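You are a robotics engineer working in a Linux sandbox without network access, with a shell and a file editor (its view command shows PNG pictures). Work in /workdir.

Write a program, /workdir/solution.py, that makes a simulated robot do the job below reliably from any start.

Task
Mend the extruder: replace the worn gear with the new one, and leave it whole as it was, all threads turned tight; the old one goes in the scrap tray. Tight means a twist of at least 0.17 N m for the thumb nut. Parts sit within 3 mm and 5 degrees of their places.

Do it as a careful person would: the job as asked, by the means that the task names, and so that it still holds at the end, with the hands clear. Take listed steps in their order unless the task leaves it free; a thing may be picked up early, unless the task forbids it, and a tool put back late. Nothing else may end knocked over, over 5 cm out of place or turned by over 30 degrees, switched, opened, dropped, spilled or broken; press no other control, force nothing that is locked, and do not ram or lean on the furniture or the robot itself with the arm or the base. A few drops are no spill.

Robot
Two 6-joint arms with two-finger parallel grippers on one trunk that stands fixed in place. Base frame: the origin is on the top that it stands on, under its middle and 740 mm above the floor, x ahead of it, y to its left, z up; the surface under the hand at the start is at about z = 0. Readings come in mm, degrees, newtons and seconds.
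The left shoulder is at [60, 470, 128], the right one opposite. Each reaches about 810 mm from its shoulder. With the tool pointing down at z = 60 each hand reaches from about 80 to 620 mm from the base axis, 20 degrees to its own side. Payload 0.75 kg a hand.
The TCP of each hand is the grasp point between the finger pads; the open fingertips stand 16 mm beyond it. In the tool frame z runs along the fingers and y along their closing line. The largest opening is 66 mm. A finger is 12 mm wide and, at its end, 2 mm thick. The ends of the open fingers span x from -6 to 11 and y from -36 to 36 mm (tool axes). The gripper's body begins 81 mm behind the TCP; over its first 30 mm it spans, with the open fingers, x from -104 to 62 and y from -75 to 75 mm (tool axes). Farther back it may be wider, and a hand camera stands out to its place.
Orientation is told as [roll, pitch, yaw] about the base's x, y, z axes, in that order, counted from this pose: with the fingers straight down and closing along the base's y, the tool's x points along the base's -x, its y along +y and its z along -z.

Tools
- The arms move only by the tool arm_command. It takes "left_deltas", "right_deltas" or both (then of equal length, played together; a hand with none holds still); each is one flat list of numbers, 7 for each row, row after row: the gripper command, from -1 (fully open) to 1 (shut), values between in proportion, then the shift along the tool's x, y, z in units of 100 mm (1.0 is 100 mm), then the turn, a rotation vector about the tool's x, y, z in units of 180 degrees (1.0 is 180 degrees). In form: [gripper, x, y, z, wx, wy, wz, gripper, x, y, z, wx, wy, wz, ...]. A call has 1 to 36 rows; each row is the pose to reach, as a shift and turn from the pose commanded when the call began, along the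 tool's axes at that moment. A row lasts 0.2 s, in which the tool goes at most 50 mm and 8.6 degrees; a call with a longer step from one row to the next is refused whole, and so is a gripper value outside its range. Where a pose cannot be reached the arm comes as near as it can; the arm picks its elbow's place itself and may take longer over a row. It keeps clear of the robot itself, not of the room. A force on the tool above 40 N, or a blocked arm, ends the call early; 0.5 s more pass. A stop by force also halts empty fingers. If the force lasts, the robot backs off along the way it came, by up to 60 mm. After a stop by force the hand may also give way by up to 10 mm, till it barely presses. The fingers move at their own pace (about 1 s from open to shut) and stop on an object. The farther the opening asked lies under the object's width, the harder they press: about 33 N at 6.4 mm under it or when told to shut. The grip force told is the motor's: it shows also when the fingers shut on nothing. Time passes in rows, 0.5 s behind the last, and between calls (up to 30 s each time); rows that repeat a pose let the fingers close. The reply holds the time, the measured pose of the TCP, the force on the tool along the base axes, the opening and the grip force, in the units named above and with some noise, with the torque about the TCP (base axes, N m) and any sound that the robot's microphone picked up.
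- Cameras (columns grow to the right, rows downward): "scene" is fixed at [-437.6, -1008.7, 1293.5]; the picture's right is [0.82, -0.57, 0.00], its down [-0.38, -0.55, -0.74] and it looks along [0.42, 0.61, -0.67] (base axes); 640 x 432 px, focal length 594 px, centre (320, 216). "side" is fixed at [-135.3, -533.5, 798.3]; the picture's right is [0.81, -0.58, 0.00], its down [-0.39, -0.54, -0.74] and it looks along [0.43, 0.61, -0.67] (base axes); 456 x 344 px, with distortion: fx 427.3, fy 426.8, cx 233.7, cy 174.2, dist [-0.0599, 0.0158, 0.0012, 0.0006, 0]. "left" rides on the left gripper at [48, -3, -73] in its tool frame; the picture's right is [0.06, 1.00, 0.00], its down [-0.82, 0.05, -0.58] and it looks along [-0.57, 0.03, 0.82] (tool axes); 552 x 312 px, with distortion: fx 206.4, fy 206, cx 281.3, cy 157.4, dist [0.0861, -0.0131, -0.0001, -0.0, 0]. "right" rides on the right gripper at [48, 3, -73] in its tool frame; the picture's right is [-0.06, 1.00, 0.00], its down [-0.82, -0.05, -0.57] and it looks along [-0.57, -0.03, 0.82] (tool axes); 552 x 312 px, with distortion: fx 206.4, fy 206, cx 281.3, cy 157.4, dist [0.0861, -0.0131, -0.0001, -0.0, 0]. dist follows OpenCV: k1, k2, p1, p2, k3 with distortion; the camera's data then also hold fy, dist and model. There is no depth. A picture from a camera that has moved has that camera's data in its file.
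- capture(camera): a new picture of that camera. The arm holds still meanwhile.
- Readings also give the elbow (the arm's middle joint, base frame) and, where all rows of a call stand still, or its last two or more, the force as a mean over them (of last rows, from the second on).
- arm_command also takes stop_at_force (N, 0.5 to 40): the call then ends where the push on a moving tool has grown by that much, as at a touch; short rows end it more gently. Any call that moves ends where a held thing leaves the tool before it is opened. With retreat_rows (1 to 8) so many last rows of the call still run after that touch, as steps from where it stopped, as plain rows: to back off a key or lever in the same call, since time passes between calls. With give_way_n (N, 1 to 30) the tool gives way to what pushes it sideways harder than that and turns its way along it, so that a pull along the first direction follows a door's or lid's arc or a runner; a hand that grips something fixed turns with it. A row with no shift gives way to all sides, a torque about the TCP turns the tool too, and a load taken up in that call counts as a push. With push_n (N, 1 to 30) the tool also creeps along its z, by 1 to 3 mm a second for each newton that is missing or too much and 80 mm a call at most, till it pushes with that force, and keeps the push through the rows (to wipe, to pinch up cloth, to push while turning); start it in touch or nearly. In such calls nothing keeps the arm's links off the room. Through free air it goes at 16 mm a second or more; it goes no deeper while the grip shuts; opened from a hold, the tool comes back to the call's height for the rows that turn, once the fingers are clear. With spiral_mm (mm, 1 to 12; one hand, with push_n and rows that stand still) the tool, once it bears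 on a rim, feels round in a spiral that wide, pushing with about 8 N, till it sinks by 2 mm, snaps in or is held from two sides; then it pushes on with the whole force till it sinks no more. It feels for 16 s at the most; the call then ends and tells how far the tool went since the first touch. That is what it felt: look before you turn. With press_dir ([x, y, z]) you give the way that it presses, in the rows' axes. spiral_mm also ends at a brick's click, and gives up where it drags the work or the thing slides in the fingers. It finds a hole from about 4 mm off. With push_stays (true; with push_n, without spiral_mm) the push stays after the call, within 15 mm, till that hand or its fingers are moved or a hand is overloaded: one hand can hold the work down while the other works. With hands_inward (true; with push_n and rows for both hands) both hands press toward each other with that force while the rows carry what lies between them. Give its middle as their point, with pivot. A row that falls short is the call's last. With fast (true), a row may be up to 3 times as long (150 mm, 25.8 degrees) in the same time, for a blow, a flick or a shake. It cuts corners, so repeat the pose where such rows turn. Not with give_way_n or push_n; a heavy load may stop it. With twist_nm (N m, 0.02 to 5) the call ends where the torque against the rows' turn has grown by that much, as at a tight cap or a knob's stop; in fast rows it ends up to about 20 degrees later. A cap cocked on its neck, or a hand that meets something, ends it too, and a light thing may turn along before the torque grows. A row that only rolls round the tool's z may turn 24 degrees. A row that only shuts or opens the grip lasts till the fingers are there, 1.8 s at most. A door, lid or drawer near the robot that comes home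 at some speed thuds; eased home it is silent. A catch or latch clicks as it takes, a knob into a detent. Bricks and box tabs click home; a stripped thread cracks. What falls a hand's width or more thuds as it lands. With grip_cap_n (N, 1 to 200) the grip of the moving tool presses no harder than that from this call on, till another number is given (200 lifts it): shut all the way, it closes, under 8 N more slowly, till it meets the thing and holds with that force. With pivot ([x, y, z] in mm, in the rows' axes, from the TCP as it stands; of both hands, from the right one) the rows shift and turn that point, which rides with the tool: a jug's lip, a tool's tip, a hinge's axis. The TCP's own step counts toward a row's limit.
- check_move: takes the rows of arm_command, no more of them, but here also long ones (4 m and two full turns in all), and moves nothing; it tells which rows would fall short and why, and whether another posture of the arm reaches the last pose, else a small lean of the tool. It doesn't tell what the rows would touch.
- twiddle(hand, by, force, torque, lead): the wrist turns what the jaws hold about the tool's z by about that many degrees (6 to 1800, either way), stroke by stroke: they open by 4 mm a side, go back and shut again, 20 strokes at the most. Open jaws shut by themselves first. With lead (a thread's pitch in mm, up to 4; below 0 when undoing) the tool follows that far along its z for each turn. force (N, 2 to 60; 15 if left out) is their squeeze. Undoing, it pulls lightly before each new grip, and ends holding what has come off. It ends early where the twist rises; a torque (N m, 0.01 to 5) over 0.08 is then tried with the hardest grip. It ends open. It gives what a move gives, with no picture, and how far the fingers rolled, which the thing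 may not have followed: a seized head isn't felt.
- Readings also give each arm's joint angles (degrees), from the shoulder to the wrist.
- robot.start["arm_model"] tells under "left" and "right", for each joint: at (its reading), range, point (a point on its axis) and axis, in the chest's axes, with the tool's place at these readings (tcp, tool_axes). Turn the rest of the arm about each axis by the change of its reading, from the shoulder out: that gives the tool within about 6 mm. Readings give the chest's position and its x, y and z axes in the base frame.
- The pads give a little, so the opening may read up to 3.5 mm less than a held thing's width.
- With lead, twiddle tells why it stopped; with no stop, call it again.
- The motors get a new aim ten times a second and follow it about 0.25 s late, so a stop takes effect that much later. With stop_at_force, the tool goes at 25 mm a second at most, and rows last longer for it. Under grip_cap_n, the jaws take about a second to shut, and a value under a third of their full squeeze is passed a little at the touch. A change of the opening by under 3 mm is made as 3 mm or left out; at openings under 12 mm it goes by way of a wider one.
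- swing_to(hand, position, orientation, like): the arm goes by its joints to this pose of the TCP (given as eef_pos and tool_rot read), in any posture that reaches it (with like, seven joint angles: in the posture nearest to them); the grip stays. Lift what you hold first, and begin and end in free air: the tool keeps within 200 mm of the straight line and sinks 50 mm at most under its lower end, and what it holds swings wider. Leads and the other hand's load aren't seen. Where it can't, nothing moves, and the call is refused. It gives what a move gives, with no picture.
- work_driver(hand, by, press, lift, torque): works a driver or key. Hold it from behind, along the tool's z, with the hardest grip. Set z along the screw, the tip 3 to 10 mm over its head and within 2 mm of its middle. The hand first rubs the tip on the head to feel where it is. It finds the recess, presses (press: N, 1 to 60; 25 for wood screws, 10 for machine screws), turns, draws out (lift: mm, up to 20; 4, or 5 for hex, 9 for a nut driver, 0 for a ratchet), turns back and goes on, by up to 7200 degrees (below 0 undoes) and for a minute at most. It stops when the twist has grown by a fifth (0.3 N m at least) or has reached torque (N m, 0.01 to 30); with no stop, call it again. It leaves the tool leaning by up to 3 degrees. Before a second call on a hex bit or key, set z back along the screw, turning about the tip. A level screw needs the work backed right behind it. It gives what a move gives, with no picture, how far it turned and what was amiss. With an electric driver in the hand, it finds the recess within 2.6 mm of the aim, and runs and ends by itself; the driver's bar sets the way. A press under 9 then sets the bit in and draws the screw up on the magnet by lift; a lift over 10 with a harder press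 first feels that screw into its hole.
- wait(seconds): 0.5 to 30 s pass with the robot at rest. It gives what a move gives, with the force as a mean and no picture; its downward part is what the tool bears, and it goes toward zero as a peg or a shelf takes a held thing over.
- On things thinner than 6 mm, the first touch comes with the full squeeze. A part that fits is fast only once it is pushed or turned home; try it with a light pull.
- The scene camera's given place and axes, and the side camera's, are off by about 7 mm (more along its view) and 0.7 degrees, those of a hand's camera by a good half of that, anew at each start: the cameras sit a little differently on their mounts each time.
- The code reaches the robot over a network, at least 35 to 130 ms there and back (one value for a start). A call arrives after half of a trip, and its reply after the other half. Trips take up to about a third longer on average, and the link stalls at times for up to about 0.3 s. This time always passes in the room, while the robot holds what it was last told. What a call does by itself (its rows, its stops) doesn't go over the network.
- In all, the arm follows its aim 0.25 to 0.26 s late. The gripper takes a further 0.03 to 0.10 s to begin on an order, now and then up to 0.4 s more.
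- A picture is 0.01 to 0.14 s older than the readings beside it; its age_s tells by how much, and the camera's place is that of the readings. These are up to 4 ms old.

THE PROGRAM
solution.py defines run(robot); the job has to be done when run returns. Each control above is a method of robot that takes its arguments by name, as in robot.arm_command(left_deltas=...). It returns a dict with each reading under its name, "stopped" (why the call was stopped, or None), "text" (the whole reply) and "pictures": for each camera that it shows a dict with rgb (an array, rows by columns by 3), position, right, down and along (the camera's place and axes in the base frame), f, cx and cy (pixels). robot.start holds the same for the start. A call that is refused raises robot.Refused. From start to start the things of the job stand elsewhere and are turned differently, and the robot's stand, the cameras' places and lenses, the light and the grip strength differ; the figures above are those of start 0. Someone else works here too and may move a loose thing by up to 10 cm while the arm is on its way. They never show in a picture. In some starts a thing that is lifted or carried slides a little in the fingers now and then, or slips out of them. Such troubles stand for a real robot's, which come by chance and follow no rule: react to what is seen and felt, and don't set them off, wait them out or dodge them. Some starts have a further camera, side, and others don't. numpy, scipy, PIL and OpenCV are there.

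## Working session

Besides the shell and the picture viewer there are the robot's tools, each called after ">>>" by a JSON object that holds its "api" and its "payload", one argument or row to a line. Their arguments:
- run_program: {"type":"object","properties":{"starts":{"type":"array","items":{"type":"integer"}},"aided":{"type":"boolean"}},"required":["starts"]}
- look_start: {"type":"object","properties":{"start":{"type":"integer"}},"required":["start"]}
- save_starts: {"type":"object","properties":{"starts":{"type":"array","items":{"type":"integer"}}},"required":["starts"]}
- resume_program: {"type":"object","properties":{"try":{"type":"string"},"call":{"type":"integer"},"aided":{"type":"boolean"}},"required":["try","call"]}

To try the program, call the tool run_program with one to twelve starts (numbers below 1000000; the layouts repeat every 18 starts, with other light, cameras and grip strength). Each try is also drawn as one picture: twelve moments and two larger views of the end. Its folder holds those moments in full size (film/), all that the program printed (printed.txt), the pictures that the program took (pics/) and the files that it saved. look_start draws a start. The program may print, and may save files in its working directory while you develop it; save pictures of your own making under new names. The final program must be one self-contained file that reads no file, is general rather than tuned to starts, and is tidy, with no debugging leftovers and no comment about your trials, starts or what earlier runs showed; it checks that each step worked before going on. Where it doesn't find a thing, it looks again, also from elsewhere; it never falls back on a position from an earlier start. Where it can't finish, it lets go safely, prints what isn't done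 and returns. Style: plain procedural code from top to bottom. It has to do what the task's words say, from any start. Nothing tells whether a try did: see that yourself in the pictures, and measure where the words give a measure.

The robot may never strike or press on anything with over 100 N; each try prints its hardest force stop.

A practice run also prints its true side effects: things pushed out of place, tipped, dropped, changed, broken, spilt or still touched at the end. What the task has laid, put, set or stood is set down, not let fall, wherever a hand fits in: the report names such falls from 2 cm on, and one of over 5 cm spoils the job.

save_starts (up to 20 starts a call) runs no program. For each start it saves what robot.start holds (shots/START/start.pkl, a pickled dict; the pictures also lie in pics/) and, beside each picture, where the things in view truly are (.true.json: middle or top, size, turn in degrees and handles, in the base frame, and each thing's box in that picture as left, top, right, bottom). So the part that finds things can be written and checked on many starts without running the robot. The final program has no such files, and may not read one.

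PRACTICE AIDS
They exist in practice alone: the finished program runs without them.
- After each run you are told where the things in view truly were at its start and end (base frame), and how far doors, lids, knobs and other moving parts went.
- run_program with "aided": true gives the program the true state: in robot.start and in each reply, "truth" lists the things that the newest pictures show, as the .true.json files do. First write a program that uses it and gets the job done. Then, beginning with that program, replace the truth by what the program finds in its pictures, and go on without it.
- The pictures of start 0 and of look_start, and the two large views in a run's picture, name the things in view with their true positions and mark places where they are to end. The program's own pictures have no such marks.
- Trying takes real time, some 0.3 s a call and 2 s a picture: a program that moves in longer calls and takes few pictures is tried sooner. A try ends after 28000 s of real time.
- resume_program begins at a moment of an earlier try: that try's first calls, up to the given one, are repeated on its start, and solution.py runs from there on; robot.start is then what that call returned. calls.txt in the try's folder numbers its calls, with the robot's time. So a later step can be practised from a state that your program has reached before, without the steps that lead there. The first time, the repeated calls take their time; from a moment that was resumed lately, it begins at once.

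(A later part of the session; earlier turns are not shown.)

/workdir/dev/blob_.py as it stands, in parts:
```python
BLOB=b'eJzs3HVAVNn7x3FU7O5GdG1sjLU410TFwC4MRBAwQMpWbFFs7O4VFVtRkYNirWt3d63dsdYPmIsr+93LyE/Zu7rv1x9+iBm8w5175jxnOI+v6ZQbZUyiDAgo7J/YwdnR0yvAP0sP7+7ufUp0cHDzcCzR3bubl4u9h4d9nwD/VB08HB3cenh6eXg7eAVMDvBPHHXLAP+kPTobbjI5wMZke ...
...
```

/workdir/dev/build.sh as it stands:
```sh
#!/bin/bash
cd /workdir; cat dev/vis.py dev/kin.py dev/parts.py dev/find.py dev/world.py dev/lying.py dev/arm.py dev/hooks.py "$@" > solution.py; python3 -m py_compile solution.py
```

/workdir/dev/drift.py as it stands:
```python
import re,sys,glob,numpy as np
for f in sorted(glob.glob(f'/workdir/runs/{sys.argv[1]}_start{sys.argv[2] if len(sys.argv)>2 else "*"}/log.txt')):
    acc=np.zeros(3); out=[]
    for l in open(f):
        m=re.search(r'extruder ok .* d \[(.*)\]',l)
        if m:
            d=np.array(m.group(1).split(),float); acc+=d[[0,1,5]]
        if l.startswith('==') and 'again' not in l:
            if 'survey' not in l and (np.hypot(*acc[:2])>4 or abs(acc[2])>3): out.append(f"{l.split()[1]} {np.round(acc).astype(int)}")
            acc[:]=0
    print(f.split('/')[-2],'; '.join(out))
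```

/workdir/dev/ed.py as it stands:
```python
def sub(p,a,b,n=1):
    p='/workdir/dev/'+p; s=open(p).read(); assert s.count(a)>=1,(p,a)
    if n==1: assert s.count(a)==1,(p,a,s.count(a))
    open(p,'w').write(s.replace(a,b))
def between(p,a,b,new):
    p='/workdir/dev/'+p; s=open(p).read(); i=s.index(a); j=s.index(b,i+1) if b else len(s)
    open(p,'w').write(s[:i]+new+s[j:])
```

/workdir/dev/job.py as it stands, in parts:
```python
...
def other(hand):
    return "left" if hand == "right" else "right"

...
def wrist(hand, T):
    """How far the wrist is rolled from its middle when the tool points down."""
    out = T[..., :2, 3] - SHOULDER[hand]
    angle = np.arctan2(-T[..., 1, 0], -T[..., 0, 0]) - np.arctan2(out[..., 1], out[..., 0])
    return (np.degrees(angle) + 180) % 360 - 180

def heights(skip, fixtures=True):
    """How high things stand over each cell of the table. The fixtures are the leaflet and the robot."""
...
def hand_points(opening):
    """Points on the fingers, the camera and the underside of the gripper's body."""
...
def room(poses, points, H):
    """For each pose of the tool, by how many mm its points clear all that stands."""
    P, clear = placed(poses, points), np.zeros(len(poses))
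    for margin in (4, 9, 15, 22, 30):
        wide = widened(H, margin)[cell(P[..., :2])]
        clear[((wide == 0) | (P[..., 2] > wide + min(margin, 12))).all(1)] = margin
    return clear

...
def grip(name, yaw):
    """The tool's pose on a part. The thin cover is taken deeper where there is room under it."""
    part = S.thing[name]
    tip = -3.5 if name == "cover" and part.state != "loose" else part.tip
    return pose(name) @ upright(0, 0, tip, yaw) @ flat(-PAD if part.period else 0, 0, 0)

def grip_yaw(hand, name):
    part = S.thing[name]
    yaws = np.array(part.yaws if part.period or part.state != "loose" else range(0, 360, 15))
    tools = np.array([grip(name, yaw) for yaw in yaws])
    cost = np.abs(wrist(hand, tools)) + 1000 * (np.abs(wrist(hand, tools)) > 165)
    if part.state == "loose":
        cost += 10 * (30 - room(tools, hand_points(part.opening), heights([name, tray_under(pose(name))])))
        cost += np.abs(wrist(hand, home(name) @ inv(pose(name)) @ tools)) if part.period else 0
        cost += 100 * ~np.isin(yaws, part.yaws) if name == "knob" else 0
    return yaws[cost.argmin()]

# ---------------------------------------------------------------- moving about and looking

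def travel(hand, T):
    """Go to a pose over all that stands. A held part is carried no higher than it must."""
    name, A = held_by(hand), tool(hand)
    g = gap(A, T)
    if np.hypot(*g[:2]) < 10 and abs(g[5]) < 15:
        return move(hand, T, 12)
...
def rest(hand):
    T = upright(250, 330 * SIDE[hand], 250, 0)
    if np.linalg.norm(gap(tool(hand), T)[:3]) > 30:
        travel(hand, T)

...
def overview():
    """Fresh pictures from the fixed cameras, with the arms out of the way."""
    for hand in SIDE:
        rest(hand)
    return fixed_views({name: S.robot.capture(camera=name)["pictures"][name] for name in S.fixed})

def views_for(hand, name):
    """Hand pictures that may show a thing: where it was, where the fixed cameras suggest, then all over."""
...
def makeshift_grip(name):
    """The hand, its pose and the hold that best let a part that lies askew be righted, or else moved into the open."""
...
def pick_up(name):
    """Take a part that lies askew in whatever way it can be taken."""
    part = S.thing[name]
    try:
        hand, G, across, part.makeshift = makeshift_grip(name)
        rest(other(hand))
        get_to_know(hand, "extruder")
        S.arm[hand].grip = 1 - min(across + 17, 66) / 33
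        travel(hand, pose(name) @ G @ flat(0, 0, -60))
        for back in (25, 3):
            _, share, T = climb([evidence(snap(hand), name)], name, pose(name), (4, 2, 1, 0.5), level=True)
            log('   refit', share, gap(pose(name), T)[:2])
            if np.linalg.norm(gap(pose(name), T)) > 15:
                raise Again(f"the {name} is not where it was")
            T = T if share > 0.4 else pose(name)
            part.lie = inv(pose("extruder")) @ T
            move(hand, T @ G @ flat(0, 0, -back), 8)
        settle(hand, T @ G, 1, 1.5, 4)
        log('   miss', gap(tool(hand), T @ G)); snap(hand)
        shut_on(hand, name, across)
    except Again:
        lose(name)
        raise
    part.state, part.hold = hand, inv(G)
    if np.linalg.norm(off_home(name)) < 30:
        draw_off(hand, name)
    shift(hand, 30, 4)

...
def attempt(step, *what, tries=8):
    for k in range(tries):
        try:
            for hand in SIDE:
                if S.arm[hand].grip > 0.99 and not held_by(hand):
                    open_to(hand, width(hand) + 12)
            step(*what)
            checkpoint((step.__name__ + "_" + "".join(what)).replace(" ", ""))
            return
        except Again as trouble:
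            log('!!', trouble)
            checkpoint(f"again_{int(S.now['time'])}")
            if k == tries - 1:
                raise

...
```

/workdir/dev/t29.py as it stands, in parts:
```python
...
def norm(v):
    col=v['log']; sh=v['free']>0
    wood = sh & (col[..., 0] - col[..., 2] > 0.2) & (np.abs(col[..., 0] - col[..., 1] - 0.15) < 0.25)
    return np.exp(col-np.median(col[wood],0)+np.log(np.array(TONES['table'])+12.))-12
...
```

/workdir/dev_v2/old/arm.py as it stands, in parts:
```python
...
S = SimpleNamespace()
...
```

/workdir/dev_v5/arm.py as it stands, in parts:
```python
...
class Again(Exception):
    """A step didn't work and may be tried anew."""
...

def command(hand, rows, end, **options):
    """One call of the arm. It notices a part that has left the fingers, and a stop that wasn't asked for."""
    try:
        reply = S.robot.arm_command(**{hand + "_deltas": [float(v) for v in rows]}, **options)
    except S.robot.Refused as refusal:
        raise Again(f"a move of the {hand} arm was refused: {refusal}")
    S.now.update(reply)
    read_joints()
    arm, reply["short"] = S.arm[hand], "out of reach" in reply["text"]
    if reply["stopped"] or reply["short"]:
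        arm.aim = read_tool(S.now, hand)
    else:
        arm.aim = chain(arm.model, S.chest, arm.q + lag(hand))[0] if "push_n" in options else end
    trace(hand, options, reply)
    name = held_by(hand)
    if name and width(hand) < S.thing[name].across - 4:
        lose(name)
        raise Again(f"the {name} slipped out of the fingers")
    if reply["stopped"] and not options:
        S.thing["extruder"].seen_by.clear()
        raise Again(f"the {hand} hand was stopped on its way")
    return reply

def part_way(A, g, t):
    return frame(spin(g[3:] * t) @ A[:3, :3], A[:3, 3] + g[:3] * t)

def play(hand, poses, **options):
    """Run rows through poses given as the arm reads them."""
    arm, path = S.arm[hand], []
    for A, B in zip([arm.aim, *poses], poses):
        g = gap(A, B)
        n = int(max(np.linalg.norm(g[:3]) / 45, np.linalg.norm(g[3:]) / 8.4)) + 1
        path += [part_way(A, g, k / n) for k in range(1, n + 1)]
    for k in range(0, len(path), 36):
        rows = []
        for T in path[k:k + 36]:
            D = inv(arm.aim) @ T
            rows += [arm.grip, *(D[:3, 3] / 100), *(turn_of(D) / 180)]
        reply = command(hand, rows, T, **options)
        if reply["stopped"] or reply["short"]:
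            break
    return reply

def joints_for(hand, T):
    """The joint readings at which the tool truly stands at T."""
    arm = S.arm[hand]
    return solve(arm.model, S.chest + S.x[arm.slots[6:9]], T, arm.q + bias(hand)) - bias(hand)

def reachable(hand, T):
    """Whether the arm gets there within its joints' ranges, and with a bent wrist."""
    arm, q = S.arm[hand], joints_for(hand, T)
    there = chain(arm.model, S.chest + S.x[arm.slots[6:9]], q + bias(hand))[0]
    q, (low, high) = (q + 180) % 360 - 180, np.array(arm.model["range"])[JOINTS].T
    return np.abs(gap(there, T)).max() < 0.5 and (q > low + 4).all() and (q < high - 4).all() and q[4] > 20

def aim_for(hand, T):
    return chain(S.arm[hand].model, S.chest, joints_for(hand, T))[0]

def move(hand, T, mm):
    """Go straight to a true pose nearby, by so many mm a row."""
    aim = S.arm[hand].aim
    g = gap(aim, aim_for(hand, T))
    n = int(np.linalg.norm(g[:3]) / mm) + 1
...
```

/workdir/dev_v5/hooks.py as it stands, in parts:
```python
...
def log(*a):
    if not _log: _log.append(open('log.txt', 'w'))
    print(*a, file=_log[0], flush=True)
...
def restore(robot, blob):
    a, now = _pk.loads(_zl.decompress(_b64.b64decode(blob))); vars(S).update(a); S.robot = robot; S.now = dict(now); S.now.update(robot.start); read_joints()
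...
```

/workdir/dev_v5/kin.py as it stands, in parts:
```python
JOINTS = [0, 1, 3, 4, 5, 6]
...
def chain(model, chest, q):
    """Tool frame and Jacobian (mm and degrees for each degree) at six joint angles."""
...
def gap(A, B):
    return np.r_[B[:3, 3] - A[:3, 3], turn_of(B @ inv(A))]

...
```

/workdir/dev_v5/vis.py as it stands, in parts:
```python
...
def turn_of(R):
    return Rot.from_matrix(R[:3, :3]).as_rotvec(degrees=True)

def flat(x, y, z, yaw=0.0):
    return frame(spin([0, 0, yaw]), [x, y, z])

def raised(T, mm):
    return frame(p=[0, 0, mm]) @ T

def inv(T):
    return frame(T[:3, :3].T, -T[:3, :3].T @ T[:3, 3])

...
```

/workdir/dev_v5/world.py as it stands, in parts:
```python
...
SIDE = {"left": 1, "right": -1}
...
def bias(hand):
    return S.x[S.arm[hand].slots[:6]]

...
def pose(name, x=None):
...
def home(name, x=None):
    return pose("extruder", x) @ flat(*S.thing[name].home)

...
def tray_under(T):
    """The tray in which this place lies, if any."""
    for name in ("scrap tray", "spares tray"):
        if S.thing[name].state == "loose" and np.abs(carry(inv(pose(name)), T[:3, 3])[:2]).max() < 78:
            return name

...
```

```bash
cd /workdir/dev && python3 - <<'EOF'
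from ed import *
between('arm.py','def command(hand, rows, end','    S.now.update(reply)','''def command(hand, rows, end, **options):
    """One call of the arm. It notices a part that has left the fingers, and a stop that wasn't asked for."""
    reply = S.robot.arm_command(**{hand + "_deltas": [float(v) for v in rows]}, **options)
''')
between('arm.py','def play(hand, poses','def joints_for','''def rows_for(hand, poses):
    steps = inv(S.arm[hand].aim) @ np.array(poses)
    return [float(v) for D in steps for v in (S.arm[hand].grip, *(D[:3, 3] / 100), *(turn_of(D) / 180))]

def play(hand, poses, **options):
    """Run rows through poses given as the arm reads them."""
    path = []
    for A, B in zip([S.arm[hand].aim, *poses], poses):
        g = gap(A, B)
        n = int(max(np.linalg.norm(g[:3]) / 45, np.linalg.norm(g[3:]) / 8.4)) + 1
        path += [part_way(A, g, k / n) for k in range(1, n + 1)]
    for k in range(0, len(path), 36):
        reply = command(hand, rows_for(hand, path[k:k + 36]), path[k:k + 36][-1], **options)
        if reply["stopped"] or reply["short"]:
            break
    return reply

''')
between('arm.py','def reachable(hand, T)','def aim_for','''def reachable(hand, T):
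    """Whether the arm gets there within its joints' ranges, with a bent wrist and well clear of the robot's body."""
    arm, q = S.arm[hand], joints_for(hand, T)
    there = chain(arm.model, S.chest + S.x[arm.slots[6:9]], q + bias(hand))[0]
    q, (low, high) = (q + 180) % 360 - 180, np.array(arm.model["range"])[JOINTS].T
    if np.abs(gap(there, T)).max() > 0.5 or (q < low + 4).any() or (q > high - 4).any() or q[4] < 20:
        return False
    way = [raised(chain(arm.model, S.chest, arm.q + k * (q - arm.q))[0], 40) for k in (0.25, 0.5, 0.75, 1)]
    way += [flat(x, y, -48) @ way[3] for x, y in ((4, 0), (0, 4), (-4, 0), (0, -4))]
    text = S.robot.check_move(**{hand + "_deltas": rows_for(hand, way)})["text"]
    if text != "every row is in reach": log('   check', hand, T[:3, 3], text[:150])
    return "would meet" not in text

''')
between('job.py','def grip_yaw(hand, name)','# ---------------------------------------------------------------- moving about','''def grip_yaw(hand, name):
    """The best yaw of the tool on a part. One that can't be taken from straight above counts as askew from now on."""
    part = S.thing[name]
    yaws = np.array(part.yaws if part.period or part.state != "loose" else range(0, 360, 15))
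    tools = np.array([grip(name, yaw) for yaw in yaws])
    cost = np.abs(wrist(hand, tools)) + 1000 * (np.abs(wrist(hand, tools)) > 165)
    if part.state != "loose":
        return yaws[cost.argmin()]
    cost += 10 * (30 - room(tools, hand_points(part.opening), heights([name, tray_under(pose(name))])))
    cost += np.abs(wrist(hand, home(name) @ inv(pose(name)) @ tools)) if part.period else 0
    cost += 100 * ~np.isin(yaws, part.yaws) if name == "knob" else 0
    for k in np.argsort(cost):
        if reachable(hand, tools[k]):
            return yaws[k]
    part.state, part.lie = "askew", inv(pose("extruder")) @ pose(name)
    raise Again(f"the {name} can't be taken from above")

''')
sub('job.py','''    try:
        hand, G, across, part.makeshift = makeshift_grip(name)
        rest(other(hand))
''','''    try:
        for hand in SIDE:
            rest(hand)
        hand, G, across, part.makeshift = makeshift_grip(name)
''')
sub('job.py','        except Again as trouble:\n            log(','        except (Again, S.robot.Refused) as trouble:\n            log(')
sub('job.py','    except Again as trouble:\n        print(','    except (Again, robot.Refused) as trouble:\n        print(')
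EOF
cat > x12.py <<'EOF'
def run(robot):
    restore(robot, BLOB)
    attempt(scrap, "worn gear")
    attempt(clear_hands)
EOF
./build.sh dev/job.py dev/blob_.py dev/x12.py
```

```text
(no output)
```

>>> {"api": "resume_program", "payload": {
  "try": "029_start34",
  "call": 354
}}

```text
start 34: the program ran to its end; ended at 600 s after 41 calls; force stops 0; side effects: none; picture: runs/031_start34/film.png
truly, at the start (base frame, mm): extruder middle [209.0, 209.0, 50.0], turned -85.0 degrees; new gear middle [409.0, 466.0, 15.0], turned -92.0 degrees; idler lever middle [199.0, 175.0, 73.0], turned -85.0 degrees; extruder cover middle [208.0, 220.0, 83.0], turned -85.0 degrees; thumb nut middle [203.0, 275.0, 93.0], turned -85.0 degrees; thumb nut middle [228.0, 168.0, 92.0], turned -85.0 degrees; feed knob middle [207.0, 234.0, 99.0], turned -85.0 degrees; worn gear middle [209.0, 202.0, 68.0], turned -85.0 degrees; extruder tray top [258.0, -94.0, 4.0], turned -68.0 degrees; extruder spares tray middle [409.0, 466.0, 8.0], turned -92.0 degrees; spool stand leaflet middle [525.0, -815.0, 173.0], turned -90.0 degrees; extruder leaflet middle [515.0, 63.0, 133.0], turned -92.0 degrees; scrap tray middle [258.0, -94.0, 8.0], turned -68.0 degrees
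truly, at the end (base frame, mm): extruder middle [209.0, 209.0, 50.0], turned -85.0 degrees; new gear middle [409.0, 466.0, 15.0], turned -92.0 degrees; idler lever middle [106.0, 161.0, 6.0], turned 180.0 degrees; extruder cover middle [346.0, 119.0, 3.0], turned -90.0 degrees; thumb nut middle [271.0, 368.0, 7.0], turned -16.0 degrees; thumb nut middle [273.0, 67.0, 7.0], turned -48.0 degrees; feed knob middle [335.0, 242.0, 9.0], turned -73.0 degrees; worn gear middle [257.0, -95.0, 15.0], turned -157.0 degrees; extruder tray top [258.0, -94.0, 4.0], turned -68.0 degrees; extruder spares tray middle [409.0, 466.0, 8.0], turned -92.0 degrees; scrap tray middle [258.0, -94.0, 8.0], turned -68.0 degrees; extruder leaflet middle [515.0, 63.0, 133.0], turned -92.0 degrees
```

```bash
cd /workdir && cut -c1-200 runs/031_start34/log.txt | head -40; python3 dev/drift.py 029; grep -h "   down" runs/029_start*/log.txt | awk '{print $NF}' | sort -g | sed -n '1p;$p'; grep -h "   spot" runs/029_start*/log.txt | grep -v "clear \[30" | cut -c1-150
```

```text
538.9 r [ 165.3 -145.7  184.5] F [-0.8 -9.7 -6.9] Mz 0.01 q6 -1 w 30.1   
539.8 r [ 165.7 -146.   194.3] F [  0.6 -15.4  -8.1] Mz 0.0 q6 -1 w 30.1   
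544.0 r [537.7  -4.8 245. ] F [ 1.5  1.2 -4.7] Mz 0.01 q6 38 w 30.1   
547.8 l [166.4 -93.2 178.5] F [-2.3 11.2 -4.2] Mz -0.05 q6 85 w 29.8   
  v1 worn gear ok good 0.82 n 14 sur 0.8 d [-6.3 -1.7 -0.3 -0.   0.  -0. ]
  v1 worn gear NO good 0.69 n 11 sur 1.5 d [ 8.2 -9.   0.4 -0.  -0.1 -0.1]
  v1 worn gear ok good 0.82 n 14 sur 0.8 d [-6.3 -1.7 -0.3 -0.   0.  -0. ]
551.4 l [-117.8   51.5  252.5] F [ 3.1 -2.8 -1.8] Mz 0.01 q6 41 w 29.8   
555.3 r [169.1 -93.5 175.4] F [ -2.  -17.8  -6.5] Mz 0.08 q6 83 w 30.1   
  v2 worn gear ok good 1.00 n 22 sur 0.6 d [-0.1 -1.3 -0.2  0.2  0.2  0.2]
   check right [78.9 30.3 25.8] right hand would fall short: row 5, 6, 7, 8 (row 5: the arm would meet the robot's body; short by 10.0 mm and 0.0 degrees; no clear posture reaches th
   check right [78.9 30.3 25.8] right hand would fall short: row 7, 8 (row 7: the arm would meet the robot's body; short by 6.0 mm and 0.0 degrees; no clear posture reaches the last 
   check right [78.9 30.3 25.8] right hand would fall short: row 5, 6, 7, 8 (row 5: the arm would meet the robot's body; short by 18.0 mm and 0.0 degrees; no clear posture reaches th
558.8 r [ 166.1 -144.3  169.6] F [-0.4 -5.3 -5.8] Mz -0.05 q6 30 w 30.1   
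560.8 r [ 164.1 -144.4   86.2] F [0.4 5.4 4.1] Mz -0.02 q6 30 w 30.1   
  v3 worn gear ok good 0.98 n 63 sur 0.6 d [-0.3  0.2  0.3  0.8 -0.5  0.1]
562.7 r [ 164.1 -144.5   44.8] F [0.2 2.7 4.1] Mz -0.02 q6 29 w 30.1   
  v4 worn gear ok good 0.95 n 76 sur 0.8 d [-0.2 -0.1  0.7  0.7 -1.   0. ]
564.0 r [ 165.  -145.6   33.8] F [-0.4 -1.6  3.2] Mz 0.01 q6 29 w 30.1   
  v5 worn gear ok good 0.80 n 59 sur 0.8 d [ 0.   0.4 -0.9  0.7 -0.3  0.1]
566.0 r [ 163.3 -145.4   13.2] F [0.2 1.3 4.8] Mz 0.05 q6 29 w 30.1   
  v6 worn gear ok good 0.80 n 59 sur 0.8 d [-0.2  0.1 -0.1  0.  -0.7  0. ]
567.3 r [ 164.  -144.7   10.4] F [-0.4  2.4  4.4] Mz -0.07 q6 29 w 30.1   
568.5 r [ 164.2 -144.7   10.1] F [0.  2.5 2.8] Mz -0.03 q6 29 w 30.1   
569.5 r [ 164.  -144.7    9.9] F [0.6 5.7 2.2] Mz -0.06 q6 29 w 30.1   
570.6 r [ 163.7 -144.5    9.9] F [0.1 5.8 3.4] Mz -0.04 q6 29 w 12.1   
572.4 r [ 169.7 -145.5   17.4] F [-0.4  0.7 -7. ] Mz -0.02 q6 29 w 12.1   
573.8 r [ 169.7 -145.2   31.5] F [-0.7  0.8 -7. ] Mz 0.02 q6 29 w 12.1   
  v7 worn gear ok good 0.82 n 53 sur 1.1 d [ 0.3  0.7 -1.4  0.6 -0.4 -0. ]
   hold [-0.8  0.1  1.4] [ 0.  -0.7  0. ]
577.8 r [ 165.  -144.7  187.4] F [ -0.7 -13.6  -7.2] Mz -0.01 q6 29 w 12.1   
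584.0 r [304.3  20.9  46.7] F [ 5.8 11.4 -3.8] Mz -0.01 q6 63 w 12.1   
  v8 worn gear ok good 0.82 n 53 sur 1.0 d [ 0.3  0.6 -1.4  0.1 -0.1  0. ]
   hold [-0.7  0.1  1.4] [ 0.  -0.1 -0. ]
585.5 r [304.1  21.7  37.3] F [0.8 1.4 4.6] Mz -0.05 q6 63 w 12.1   
586.7 r [305.7  23.8  27.7] F [1.8 1.3 4.7] Mz -0.01 q6 63 w 12.1   
587.9 r [305.5  23.8  23.9] F [0.4 0.9 3.7] Mz -0.05 q6 63 w 12.1   
589.7 r [305.   24.6  13.8] F [ 1.9  3.3 -0.5] Mz -0.05 q6 64 w 12.1 {'stop_at_force': 3} stopped in row 6 (right hand): the force on the tool changed by as much as was asked; the commanded pose now l
   down [259.4 -95.4   2.5] -1.6509094300770153
591.1 r [305.   24.6  13.9] F [-1.6 -3.8 -0.7] Mz -0.07 q6 64 w 30.1   
029_start30 
029_start31 
029_start32 take_off_nutA [ 3 20  7]; put_on_nutB [ 3 10  9]
029_start33 take_off_nutB [ 8 -2 -3]; put_on_knob [8 5 0]
029_start34 
029_start35 put_on_nutB [ 3 -4 -3]
029_start36 
029_start37 
029_start38 
029_start39 
029_start40 take_off_nutB [  5 -20 -14]; put_on_nutB [ 2 -7 -5]
029_start41 scrap_worngear [-1  5 -2]; put_on_knob [ 1 -1 -3]
-4.717438268489053
3.841901607236764
   spot cover [135.   77.5] wrist 19.182166415159003 clear [15.] cost 164.59488538902912
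   spot cover [185. 290.] wrist 85.2221686336361 clear [22.] cost 211.54443795363574
   spot lever [135.  90.] wrist -11.16488017754861 clear [22.] cost 124.90978663783464
```

```bash
cd /workdir && cat dev/seg.sh; awk '/== take_off_nutA/{f=1} f{print} /== take_off_nutB/{exit}' runs/029_start40/log.txt | cut -c1-150 | head -120
```

```text
#!/bin/bash
# seg.sh RUN START NAME : the recovery lines after that drop
awk -v n="#### drop $3" 'index($0,n){p=1;print;next} /^####/{p=0} p' /workdir/runs/$1_start$2/log.txt | grep -E "^####|patch|lies|refit|makeshift|spot|miss|down|^!!|^==|stopped in|ok good.* ($3|zzz)|v[0-9]+ $3 ok" | cut -c1-${5:-150} | head -${4:-14}
== take_off_nutA 220.8
223.6 l [-181.5   17.4  128. ] F [ 1.7 -1.1 -5.1] Mz 0.05 q6 8 w 36.2   
226.2 l [ 39.6  13.1 130.6] F [-9.7 15.9 -4.7] Mz -0.03 q6 49 w 36.2   
  v30 extruder ok good 0.98 n 203 sur 1.2 d [ 0.7 -0.5 -0.7  0.1 -0.1 -0.2]
227.8 l [ 40.5  15.5 113.9] F [ 1.1 -2.   4.9] Mz 0.0 q6 49 w 36.2   
  v31 extruder ok good 0.97 n 210 sur 1.6 d [-0.4  0.1 -0.2 -0.  -0.   0. ]
229.2 l [ 42.   16.5 107.3] F [-0.1 -1.2  4.9] Mz -0.03 q6 49 w 36.2   
  v32 extruder ok good 0.97 n 210 sur 0.8 d [-0.   0.   0.1 -0.   0.   0.1]
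230.9 l [42.  17.  90.2] F [ 1.4 -1.3  4.7] Mz 0.01 q6 49 w 36.2   
  v33 extruder ok good 0.95 n 199 sur 1.4 d [-0.3  0.1 -0.2 -0.  -0.  -0. ]
232.3 l [41.5 15.9 87. ] F [ 2.9 -3.8  4.3] Mz 0.0 q6 49 w 36.2   
233.1 l [41.4 15.9 86.8] F [ 2.4 -3.2  4.3] Mz 0.03 q6 49 w 36.2   
235.5 l [46.1 10.1 85.3] F [-3.   2.8  2.3] Mz 0.0 q6 -133 w 36.2   
  v34 extruder ok good 0.75 n 254 sur 1.8 d [-0.1 -0.2 -0.3 -0.2 -0.   0.1]
  v34 nut B ok good 0.69 n 29 sur 0.6 d [ 0.2  0.3  0.5 -0.   0.  -0. ]
   play [0.2 0.2 0.5] [-0.  0. -0.]
236.9 l [36.8 21.5 87.9] F [-3.5  6.8 -4.5] Mz 0.05 q6 -134 w 36.2   
238.1 l [42.1 16.  88.5] F [-1.6  3.2 -4.8] Mz -0.04 q6 -134 w 36.2   
239.2 l [42.1 16.  88.7] F [  7.3 -11.3   0.1] Mz 0.0 q6 -134 w 36.2   
240.4 l [41.1 14.9 87.3] F [ 10.4 -15.3   1.8] Mz -0.04 q6 -133 w 36.2   
241.6 l [41.9 15.5 87.5] F [  6.  -10.2  -1.6] Mz 0.03 q6 -133 w 36.2   
242.5 l [42.1 15.7 86.1] F [  7.2 -13.2   3.1] Mz -0.02 q6 -133 w 36.2   
243.5 l [42.1 15.7 86.1] F [ 3.8 -7.7 -0.2] Mz 0.03 q6 -133 w 22.7   
246.6 l [41.9 15.8 86.5] F [ 4.6 -7.   0.4] Mz -0.01 q6 136 w 22.7   
247.6 l [41.8 15.6 85.6] F [  6.3 -12.4   2.1] Mz -0.05 q6 137 w 35.9   
250.8 l [41.4 15.9 88.4] F [-2.8  4.  -1.3] Mz 0.02 q6 -133 w 35.9   
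  v35 extruder ok good 0.78 n 219 sur 1.1 d [-0.3 -0.6 -0.1  0.  -0.1 -0. ]
  v35 nut B ok good 0.84 n 37 sur 0.7 d [ 0.1  0.4 -0.5 -0.1  0.  -0. ]
   play [0.  0.4 0.6] [-0.1  0.  -0. ]
252.1 l [41.5 16.3 88.4] F [-0.3  1.4 -3. ] Mz 0.07 q6 -134 w 35.9   
253.3 l [42.2 16.8 88. ] F [  8.1 -13.9   0.9] Mz -0.07 q6 -134 w 35.9   
254.5 l [41.8 15.6 88. ] F [ 3.7 -6.2 -1.6] Mz 0.02 q6 -134 w 35.9   
255.8 l [42.1 15.6 88. ] F [ 5.2 -9.1 -1.1] Mz -0.01 q6 -133 w 35.9   
256.9 l [42.1 15.6 88.3] F [ 5.4 -9.3 -2.7] Mz -0.02 q6 -133 w 35.9   
257.9 l [41.9 15.4 87.6] F [  6.3 -10.3   1.5] Mz -0.05 q6 -133 w 35.9   
259.0 l [42.3 15.2 87.2] F [  6.7 -12.4   3. ] Mz -0.05 q6 -133 w 22.7   
262.2 l [42.1 12.3 87.8] F [-3.4  5.6 -0.7] Mz 0.03 q6 137 w 22.7   
263.2 l [42.3 13.1 88. ] F [-1.9  2.7 -1.4] Mz -0.02 q6 137 w 35.9   
266.3 l [41.9 14.9 89.2] F [-4.   6.7 -2.1] Mz 0.01 q6 -133 w 35.9   
  v36 extruder ok good 0.79 n 218 sur 4.9 d [ 0.7 -2.6 -0.2 -0.  -0.  -1.7]
  v36 extruder ok good 0.79 n 220 sur 1.1 d [ 0.7 -2.6 -0.2 -0.  -0.  -1.8]
  v36 nut B ok good 0.77 n 34 sur 0.4 d [ 0.   0.2 -0.4 -0.1  0.  -0. ]
   play [0.  0.2 0.8] [-0.1  0.  -0. ]
268.0 l [40.2 18.3 89.5] F [ 0.5 -1.4 -0.2] Mz -0.02 q6 -133 w 35.9   
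269.1 l [42.7 15.3 89.3] F [  7.8 -12.9   1.9] Mz -0.01 q6 -133 w 35.9   
270.3 l [42.6 15.2 89.3] F [  9.  -13.1   1.4] Mz -0.04 q6 -133 w 35.9   
271.5 l [42.6 15.1 89.3] F [ 3.  -7.4  0.1] Mz 0.02 q6 -133 w 35.9   
272.7 l [42.1 15.2 85.5] F [ 10.2 -17.2   2.1] Mz 0.03 q6 -133 w 35.9   
273.6 l [42.1 15.2 85.5] F [  9.2 -18.1   4.9] Mz -0.01 q6 -133 w 35.6   
274.6 l [42.1 14.3 85.8] F [0.6 0.4 0.1] Mz -0.01 q6 -133 w 22.7   
277.9 l [41.2 12.8 86.4] F [  8.8 -15.    5.6] Mz -0.08 q6 137 w 22.7   
278.8 l [41.  12.8 86. ] F [  6.2 -11.3   2.7] Mz -0.03 q6 137 w 35.9   
282.0 l [38.1 14.8 86.3] F [-2.6  4.7 -2. ] Mz -0.01 q6 -133 w 35.9   
  v37 extruder NO good 0.41 n 119 sur 2.5 d [ 0.6 -0.8  0.1  0.  -0.1 -1. ]
  v37 extruder ok good 0.58 n 159 sur 1.3 d [ 0.2 -2.3  0.1  0.  -0.1 -2.3]
  v37 nut B ok good 0.76 n 28 sur 0.7 d [ 0.3  0.2 -0.6 -0.  -0.1 -0. ]
   play [0.3 0.2 0.8] [-0.  -0.1 -0. ]
283.6 l [41.6 15.1 86.5] F [-1.   0.2 -3.5] Mz -0.04 q6 -133 w 35.9   
284.8 l [43.7 15.3 86.7] F [ 2.6 -3.3 -3.4] Mz -0.01 q6 -133 w 35.9   
286.0 l [41.8 15.8 87.2] F [ 1.3 -1.5 -4.2] Mz -0.01 q6 -132 w 35.9   
287.1 l [42.1 16.5 89.8] F [ 11.  -18.5   1. ] Mz 0.01 q6 -132 w 35.9   
288.1 l [41.2 15.4 89.7] F [-5.9  9.2 -3.8] Mz 0.01 q6 -133 w 35.9   
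289.3 l [42.4 15.4 90.9] F [-6.7 11.3  0.6] Mz 0.01 q6 -133 w 22.7   
292.4 l [41.4 15.4 91.4] F [-1.5  3.5 -0.5] Mz 0.02 q6 137 w 22.7   
293.4 l [41.5 15.5 91.5] F [-5.2  8.9 -3.4] Mz -0.03 q6 137 w 35.9   
296.5 l [42.3 16.6 91.4] F [ 3.1 -4.6  1.6] Mz -0.01 q6 -133 w 35.9   
  v38 extruder ok good 0.59 n 171 sur 1.6 d [ 0.4 -0.6  0.1  0.  -0.1 -0.6]
  v38 extruder ok good 0.59 n 172 sur 0.6 d [ 0.4 -0.6  0.1  0.  -0.  -0.6]
  v38 nut B ok good 0.79 n 34 sur 0.8 d [ 0.4  0.2  0.1 -0.1  0.  -0. ]
   play [0.4 0.2 1.5] [-0.1  0.  -0. ]
298.2 l [41.5 17.4 90.8] F [ 5.7 -9.1  2.7] Mz -0.03 q6 -133 w 35.9   
299.4 l [41.8 15.9 90.8] F [-0.5  0.2 -1. ] Mz 0.02 q6 -133 w 35.9   
300.4 l [42.  15.7 90.8] F [ 1.  -1.5  1.3] Mz 0.01 q6 -133 w 35.9   
301.7 l [42.5 15.4 90.7] F [ 2.5 -5.   2.9] Mz -0.03 q6 -133 w 22.7   
304.9 l [41.6 16.2 91.1] F [ 3.5 -5.5  2.1] Mz 0.0 q6 137 w 22.7   
306.3 l [41.5 16.1 91.1] F [ 4.4 -6.5  1.4] Mz -0.03 q6 137 w 35.9   
309.4 l [41.9 15.3 90.7] F [ 1.8 -4.1  0.8] Mz -0.03 q6 -133 w 35.9   
  v39 extruder ok good 0.56 n 166 sur 0.6 d [ 0.  -0.2  0.1  0.  -0.  -0.1]
  v39 extruder ok good 0.57 n 170 sur 0.5 d [ 0.1 -0.2  0.1  0.  -0.  -0. ]
  v39 nut B ok good 0.81 n 35 sur 0.8 d [ 0.4  0.3  0.2 -0.1  0.  -0. ]
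   play [0.4 0.3 2.3] [-0.1  0.  -0. ]
310.9 l [41.9 15.6 90.6] F [ 1.3 -2.9  0. ] Mz 0.01 q6 -133 w 35.9   
312.0 l [42.3 14.7 90.7] F [  6.2 -11.1   6.5] Mz -0.03 q6 -134 w 22.7   
315.2 l [41.2 14.1 91. ] F [-2.5  3.5  2.6] Mz -0.03 q6 136 w 22.7   
316.1 l [41.3 14.3 91.1] F [-4.   7.3 -1.3] Mz 0.01 q6 136 w 35.9   
319.3 l [41.9 15.3 91.8] F [-2.4  4.5 -0.2] Mz -0.04 q6 -133 w 35.9   
  v40 extruder ok good 0.61 n 176 sur 2.7 d [ 0.3 -1.5  0.1  0.  -0.  -0.7]
  v40 extruder ok good 0.63 n 178 sur 0.7 d [ 0.3 -1.7  0.1  0.  -0.  -0.9]
  v40 nut B ok good 0.76 n 32 sur 0.8 d [ 0.5  0.2  0.1 -0.  -0.  -0. ]
   play [0.5 0.2 3. ] [-0. -0. -0.]
321.0 l [41.7 17.7 90.3] F [ 5.2 -7.8  2.2] Mz -0.04 q6 -133 w 35.9   
322.1 l [41.5 15.4 88.5] F [  6.6 -12.1   1.5] Mz -0.04 q6 -133 w 35.9   
323.3 l [41.6 15.3 86.5] F [  7.6 -13.2   1.4] Mz -0.04 q6 -133 w 35.9   
324.5 l [41.9 15.2 87.5] F [ 4.9 -8.6 -3.2] Mz -0.05 q6 -133 w 35.9   
325.6 l [42.1 16.1 87.9] F [  7.9 -12.5  -1.1] Mz -0.02 q6 -133 w 35.9   
326.6 l [41.9 14.9 88.9] F [-6.7 11.  -3.7] Mz -0.01 q6 -132 w 35.9   
327.6 l [42.7 14.7 88.9] F [-2.8  5.9 -0.7] Mz -0.02 q6 -132 w 22.7   
330.8 l [41.4 14.3 89.3] F [-3.7  6.9 -2.2] Mz -0.03 q6 137 w 22.7   
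331.8 l [41.7 14.7 89.8] F [-5.4 11.5 -4.2] Mz -0.01 q6 137 w 35.6   
334.9 l [42.5 15.6 90. ] F [ 4.2 -4.6  1.5] Mz -0.03 q6 -134 w 35.6   
  v41 extruder ok good 0.57 n 168 sur 2.5 d [ 0.5 -1.   0.1  0.  -0.  -1. ]
  v41 extruder ok good 0.58 n 170 sur 0.6 d [ 0.4 -1.1  0.1  0.  -0.  -1.1]
  v41 nut B ok good 0.83 n 38 sur 0.7 d [ 0.4  0.1 -0.1  0.  -0.   0. ]
   play [0.4 0.1 3.5] [ 0. -0.  0.]
336.7 l [40.5 15.6 87. ] F [  9.4 -15.    0.9] Mz 0.03 q6 -134 w 35.6   
337.9 l [41.9 16.5 87.3] F [  8.  -12.   -0.2] Mz -0.05 q6 -134 w 35.6   
339.0 l [42.3 15.6 87.4] F [ 4.8 -8.4 -3.3] Mz 0.01 q6 -134 w 35.6   
340.2 l [41.8 15.1 88. ] F [ 2.7 -5.1 -4.7] Mz 0.04 q6 -134 w 35.6   
341.3 l [41.8 14.9 89.7] F [-2.7  2.4 -4.9] Mz -0.02 q6 -133 w 35.6   
342.3 l [42.4 15.6 89.4] F [  5.3 -10.2   0.9] Mz -0.02 q6 -133 w 35.6   
343.3 l [42.5 15.4 89.3] F [  7.8 -12.8   2. ] Mz -0.01 q6 -133 w 22.7   
346.4 l [42.1 14.4 90.2] F [-9.  13.  -1.2] Mz -0.02 q6 136 w 22.7   
347.4 l [41.9 14.6 90.9] F [-5.1  9.8 -5.6] Mz 0.0 q6 136 w 35.6   
350.5 l [42.  14.9 90.8] F [ 1.6 -2.8 -0.1] Mz 0.01 q6 -133 w 35.6   
  v42 extruder ok good 0.58 n 168 sur 2.3 d [ 0.1 -1.1  0.2  0.  -0.  -0.8]
  v42 extruder ok good 0.56 n 162 sur 0.7 d [ 0.1 -1.2  0.2  0.  -0.  -1. ]
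  v42 nut B ok good 0.84 n 38 sur 0.7 d [ 0.4  0.1 -0.  -0.  -0.   0. ]
   play [0.4 0.1 4.1] [-0. -0.  0.]
352.2 l [41.5 16.7 90.9] F [ 2.8 -4.4 -0.5] Mz -0.02 q6 -133 w 35.6   
353.4 l [41.6 16.6 90.9] F [  7.5 -12.2   2.4] Mz 0.03 q6 -133 w 35.6   
```

```bash
cd /workdir/dev && cat rp.py; cat show.py; cat find.py
```

```text
import sys,glob,pickle;sys.path.insert(0,'/workdir/dev')
from mont import mont
for _f in ('vis','kin','parts','find','world','arm','job','lying'): exec(open(f'/workdir/dev/{_f}.py').read())
np.set_printoptions(suppress=True,linewidth=200,precision=2)
def note(view,name,fit,ok,prior): view.setdefault('fits',[]).append(dict(fit,name=name,ok=ok,d=change(prior,fit['T'],middle(name))))
def log(*a): print(*a)
def files(run,start='*'): return sorted(glob.glob(f'/workdir/runs/{run:03d}_start{start}/v*.pkl'))
def load(f):
    d=pickle.load(open(f,'rb'));a,now=pickle.loads(d['state']);vars(S).update(a);S.now=now
    for n,k in KINDS.items(): vars(S.thing[n]).update(k)
    h=d['hand'];v=dict(make_view(d['pic'],d['mount'],d['width']),hand=h,tag=d['tag'],id=f.split('/')[-2].replace('_start',':').lstrip('0')+':'+str(int(f[-7:-4])),old=d['fits'])
    return v
def get(run,start,k): return load(f'/workdir/runs/{run:03d}_start{start}/v{k:03d}.pkl')
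def draw(v,scale=2,crop=(170,30,400,200),fits=None):
    im=cv2.resize(np.ascontiguousarray((255*(v['rgb']/255)**.75).astype(np.uint8)[...,::-1]),None,fx=scale,fy=scale,interpolation=cv2.INTER_CUBIC)
    for f in (v.get('fits',[]) if fits is None else fits):
        if 'e' in f:
            for p,h in zip(pixels(v['pic'],plane(carry(f['T'],f['e']['P']))),f['hit']): cv2.circle(im,tuple(np.round(((p+.5)*scale-.5)*8).astype(int).tolist()),9,(255,255,0) if h else (255,0,255),-1,cv2.LINE_AA,3)
    if crop: im=np.ascontiguousarray(im[int(crop[1]*scale):int(crop[3]*scale),int(crop[0]*scale):int(crop[2]*scale)])
    cv2.putText(im,v['id']+' '+v['tag'],(3,14),0,.5,(0,255,255),1);return im
def show(ims,c=4): mont(ims,'/workdir/pics/m.png',min(c,len(ims)))
import sys;sys.path.insert(0,'/workdir/dev')
from dbg import *;from mont import mont
import argparse,glob,types
def getv(run,k):
    d=pickle.load(open(glob.glob(f'/workdir/runs/{int(run.split(":")[0]):03d}_start{run.split(":")[1] if ":" in run else "*"}')[0]+f'/v{k:03d}.pkl','rb'));v=make_view(d['pic'],d['mount'],d['width']);v['d']=d;return v
if __name__=='__main__':
    a=argparse.ArgumentParser();a.add_argument('run');a.add_argument('k',type=int,nargs='+');a.add_argument('-c',type=int,default=3);a.add_argument('-s',type=int,default=2);a.add_argument('--crop',type=int,nargs=4,default=(130,0,430,190));a.add_argument('--raw',action='store_true')
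    a=a.parse_args();ims=[]
    for k in a.k:
        v=getv(a.run,k);im=np.ascontiguousarray(overlay(v,[],[] if a.raw else v['d']['fits'],a.s,a.crop));cv2.putText(im,f"{k} {v['d']['tag']}",(3,14),0,.5,(0,255,255),1);ims.append(im)
    mont(ims,'/workdir/pics/m.png',min(a.c,len(ims)))
# ---------------------------------------------------------------- finding things by colour

CELL = 2.5
GRID = np.stack(np.meshgrid(np.arange(-40, 660, CELL), np.arange(-560, 660, CELL), indexing="ij"), -1)
PALETTE = ("table", "orange", "red", "green", "blue", "brass", "white", "tray", "brown", "base", "black")
COLOUR_AXES = np.array([[1, -1, 0], [0, 1, -1], [0.2, 0.2, 0.2]]).T

def cell(xy):
    index = np.clip(np.round((xy - GRID[0, 0]) / CELL).astype(int), 0, np.array(GRID.shape[:2]) - 1)
    return index[..., 0], index[..., 1]

def from_above(view, cam, z):
    """The picture's log colours on the level plane at z, and where it shows that plane."""
    Q = carry(inv(cam), np.dstack([GRID, np.full(GRID.shape[:2], z)]))
    uv = np.clip(pixels(view["pic"], plane(Q)), -9, 2000)
    return sample(view["log"], uv), (sample(view["free"], uv) > 0.99) & (Q[..., 2] > 30)

def tone_odds(colour, shown, *wanted):
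    """How surely each of these log colours is one of the wanted tones; the table's own colour gives the light."""
    wood = shown & (colour[..., 0] - colour[..., 2] > 0.2) & (np.abs(colour[..., 0] - colour[..., 1] - 0.15) < 0.25)
    if wood.sum() < 200:
        return np.zeros(shown.shape)
    names = list(dict.fromkeys(PALETTE + wanted))
    tones = np.log(np.array([TONES[t] for t in names]) + 12.0)
    colour = (colour[shown] - np.median(colour[wood], 0) + tones[0]) @ COLOUR_AXES
    apart = ((colour[:, None] - tones @ COLOUR_AXES) ** 2).sum(2)
    odds = np.exp((apart.min(1, keepdims=True) - apart) / 0.02)
    sure = np.zeros(shown.shape)
    sure[shown] = odds[:, np.isin(names, wanted)].sum(1) / odds.sum(1)
    return sure

def spots(view, cam, shape, floor, period, count=3):
    """Where the picture has a top face of this colour and size: (score, pose), the best first, either way round."""
    top = [s for s in shape if s["tone"] == shape[0]["tone"]]
    colour, shown = from_above(view, cam, floor + top[0]["z"][1])
    sure = tone_odds(colour, shown, top[0]["tone"])
    n = int((np.linalg.norm(np.abs(top[0]["c"]) + top[0]["h"]) + top[0]["r"] + 25) / CELL)
    cells = CELL * np.stack(np.meshgrid(*[np.arange(-n, n + 1)] * 2, indexing="ij"), -1)
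    yaws, scores = np.arange(0, max(period, 1), 7.5), []
    for yaw in yaws:
        face = np.any([inside(s, cells @ spin([0, 0, yaw])[:2, :2]) for s in top], 0).astype(np.float32)
        away = cv2.distanceTransform((1 - face).astype(np.uint8), cv2.DIST_L2, 3) * CELL
        ring = ((away > 7) & (away < 20)).astype(np.float32)
        scores.append(cv2.filter2D(sure - 0.3 * (shown - sure), -1, face / face.sum())
                      - cv2.filter2D(sure, -1, ring / ring.sum()))
    best, yaw, found = np.max(scores, 0), yaws[np.argmax(scores, 0)], []
    for _ in range(count):
        i = np.unravel_index(best.argmax(), best.shape)
        found.append((best[i], flat(*GRID[i], floor, yaw[i])))
        if period == 360:
            found.append((best[i], found[-1][1] @ flat(*2 * top[0]["c"], 0, 180)))
        best[np.linalg.norm(GRID - GRID[i], axis=2) < CELL * n] = -1
    return found

def leaflet_heights(view, cam):
    """The big white leaflet as a slope that rises from its near edge."""
    white = (tone_odds(*from_above(view, cam, 0), "white") > 0.5).astype(np.uint8)
    _, label, stats, _ = cv2.connectedComponentsWithStats(cv2.morphologyEx(white, cv2.MORPH_CLOSE, np.ones((5, 5))))
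    big = (stats[:, cv2.CC_STAT_AREA] * CELL ** 2 > 4000)[label] & (white > 0)
    hull = np.zeros_like(white)
    if big.any():
        cv2.fillConvexPoly(hull, cv2.convexHull(cv2.findNonZero(big.astype(np.uint8))), 1)
    return np.minimum(2 * CELL * np.maximum.accumulate(hull, 0).cumsum(0), 270)
```

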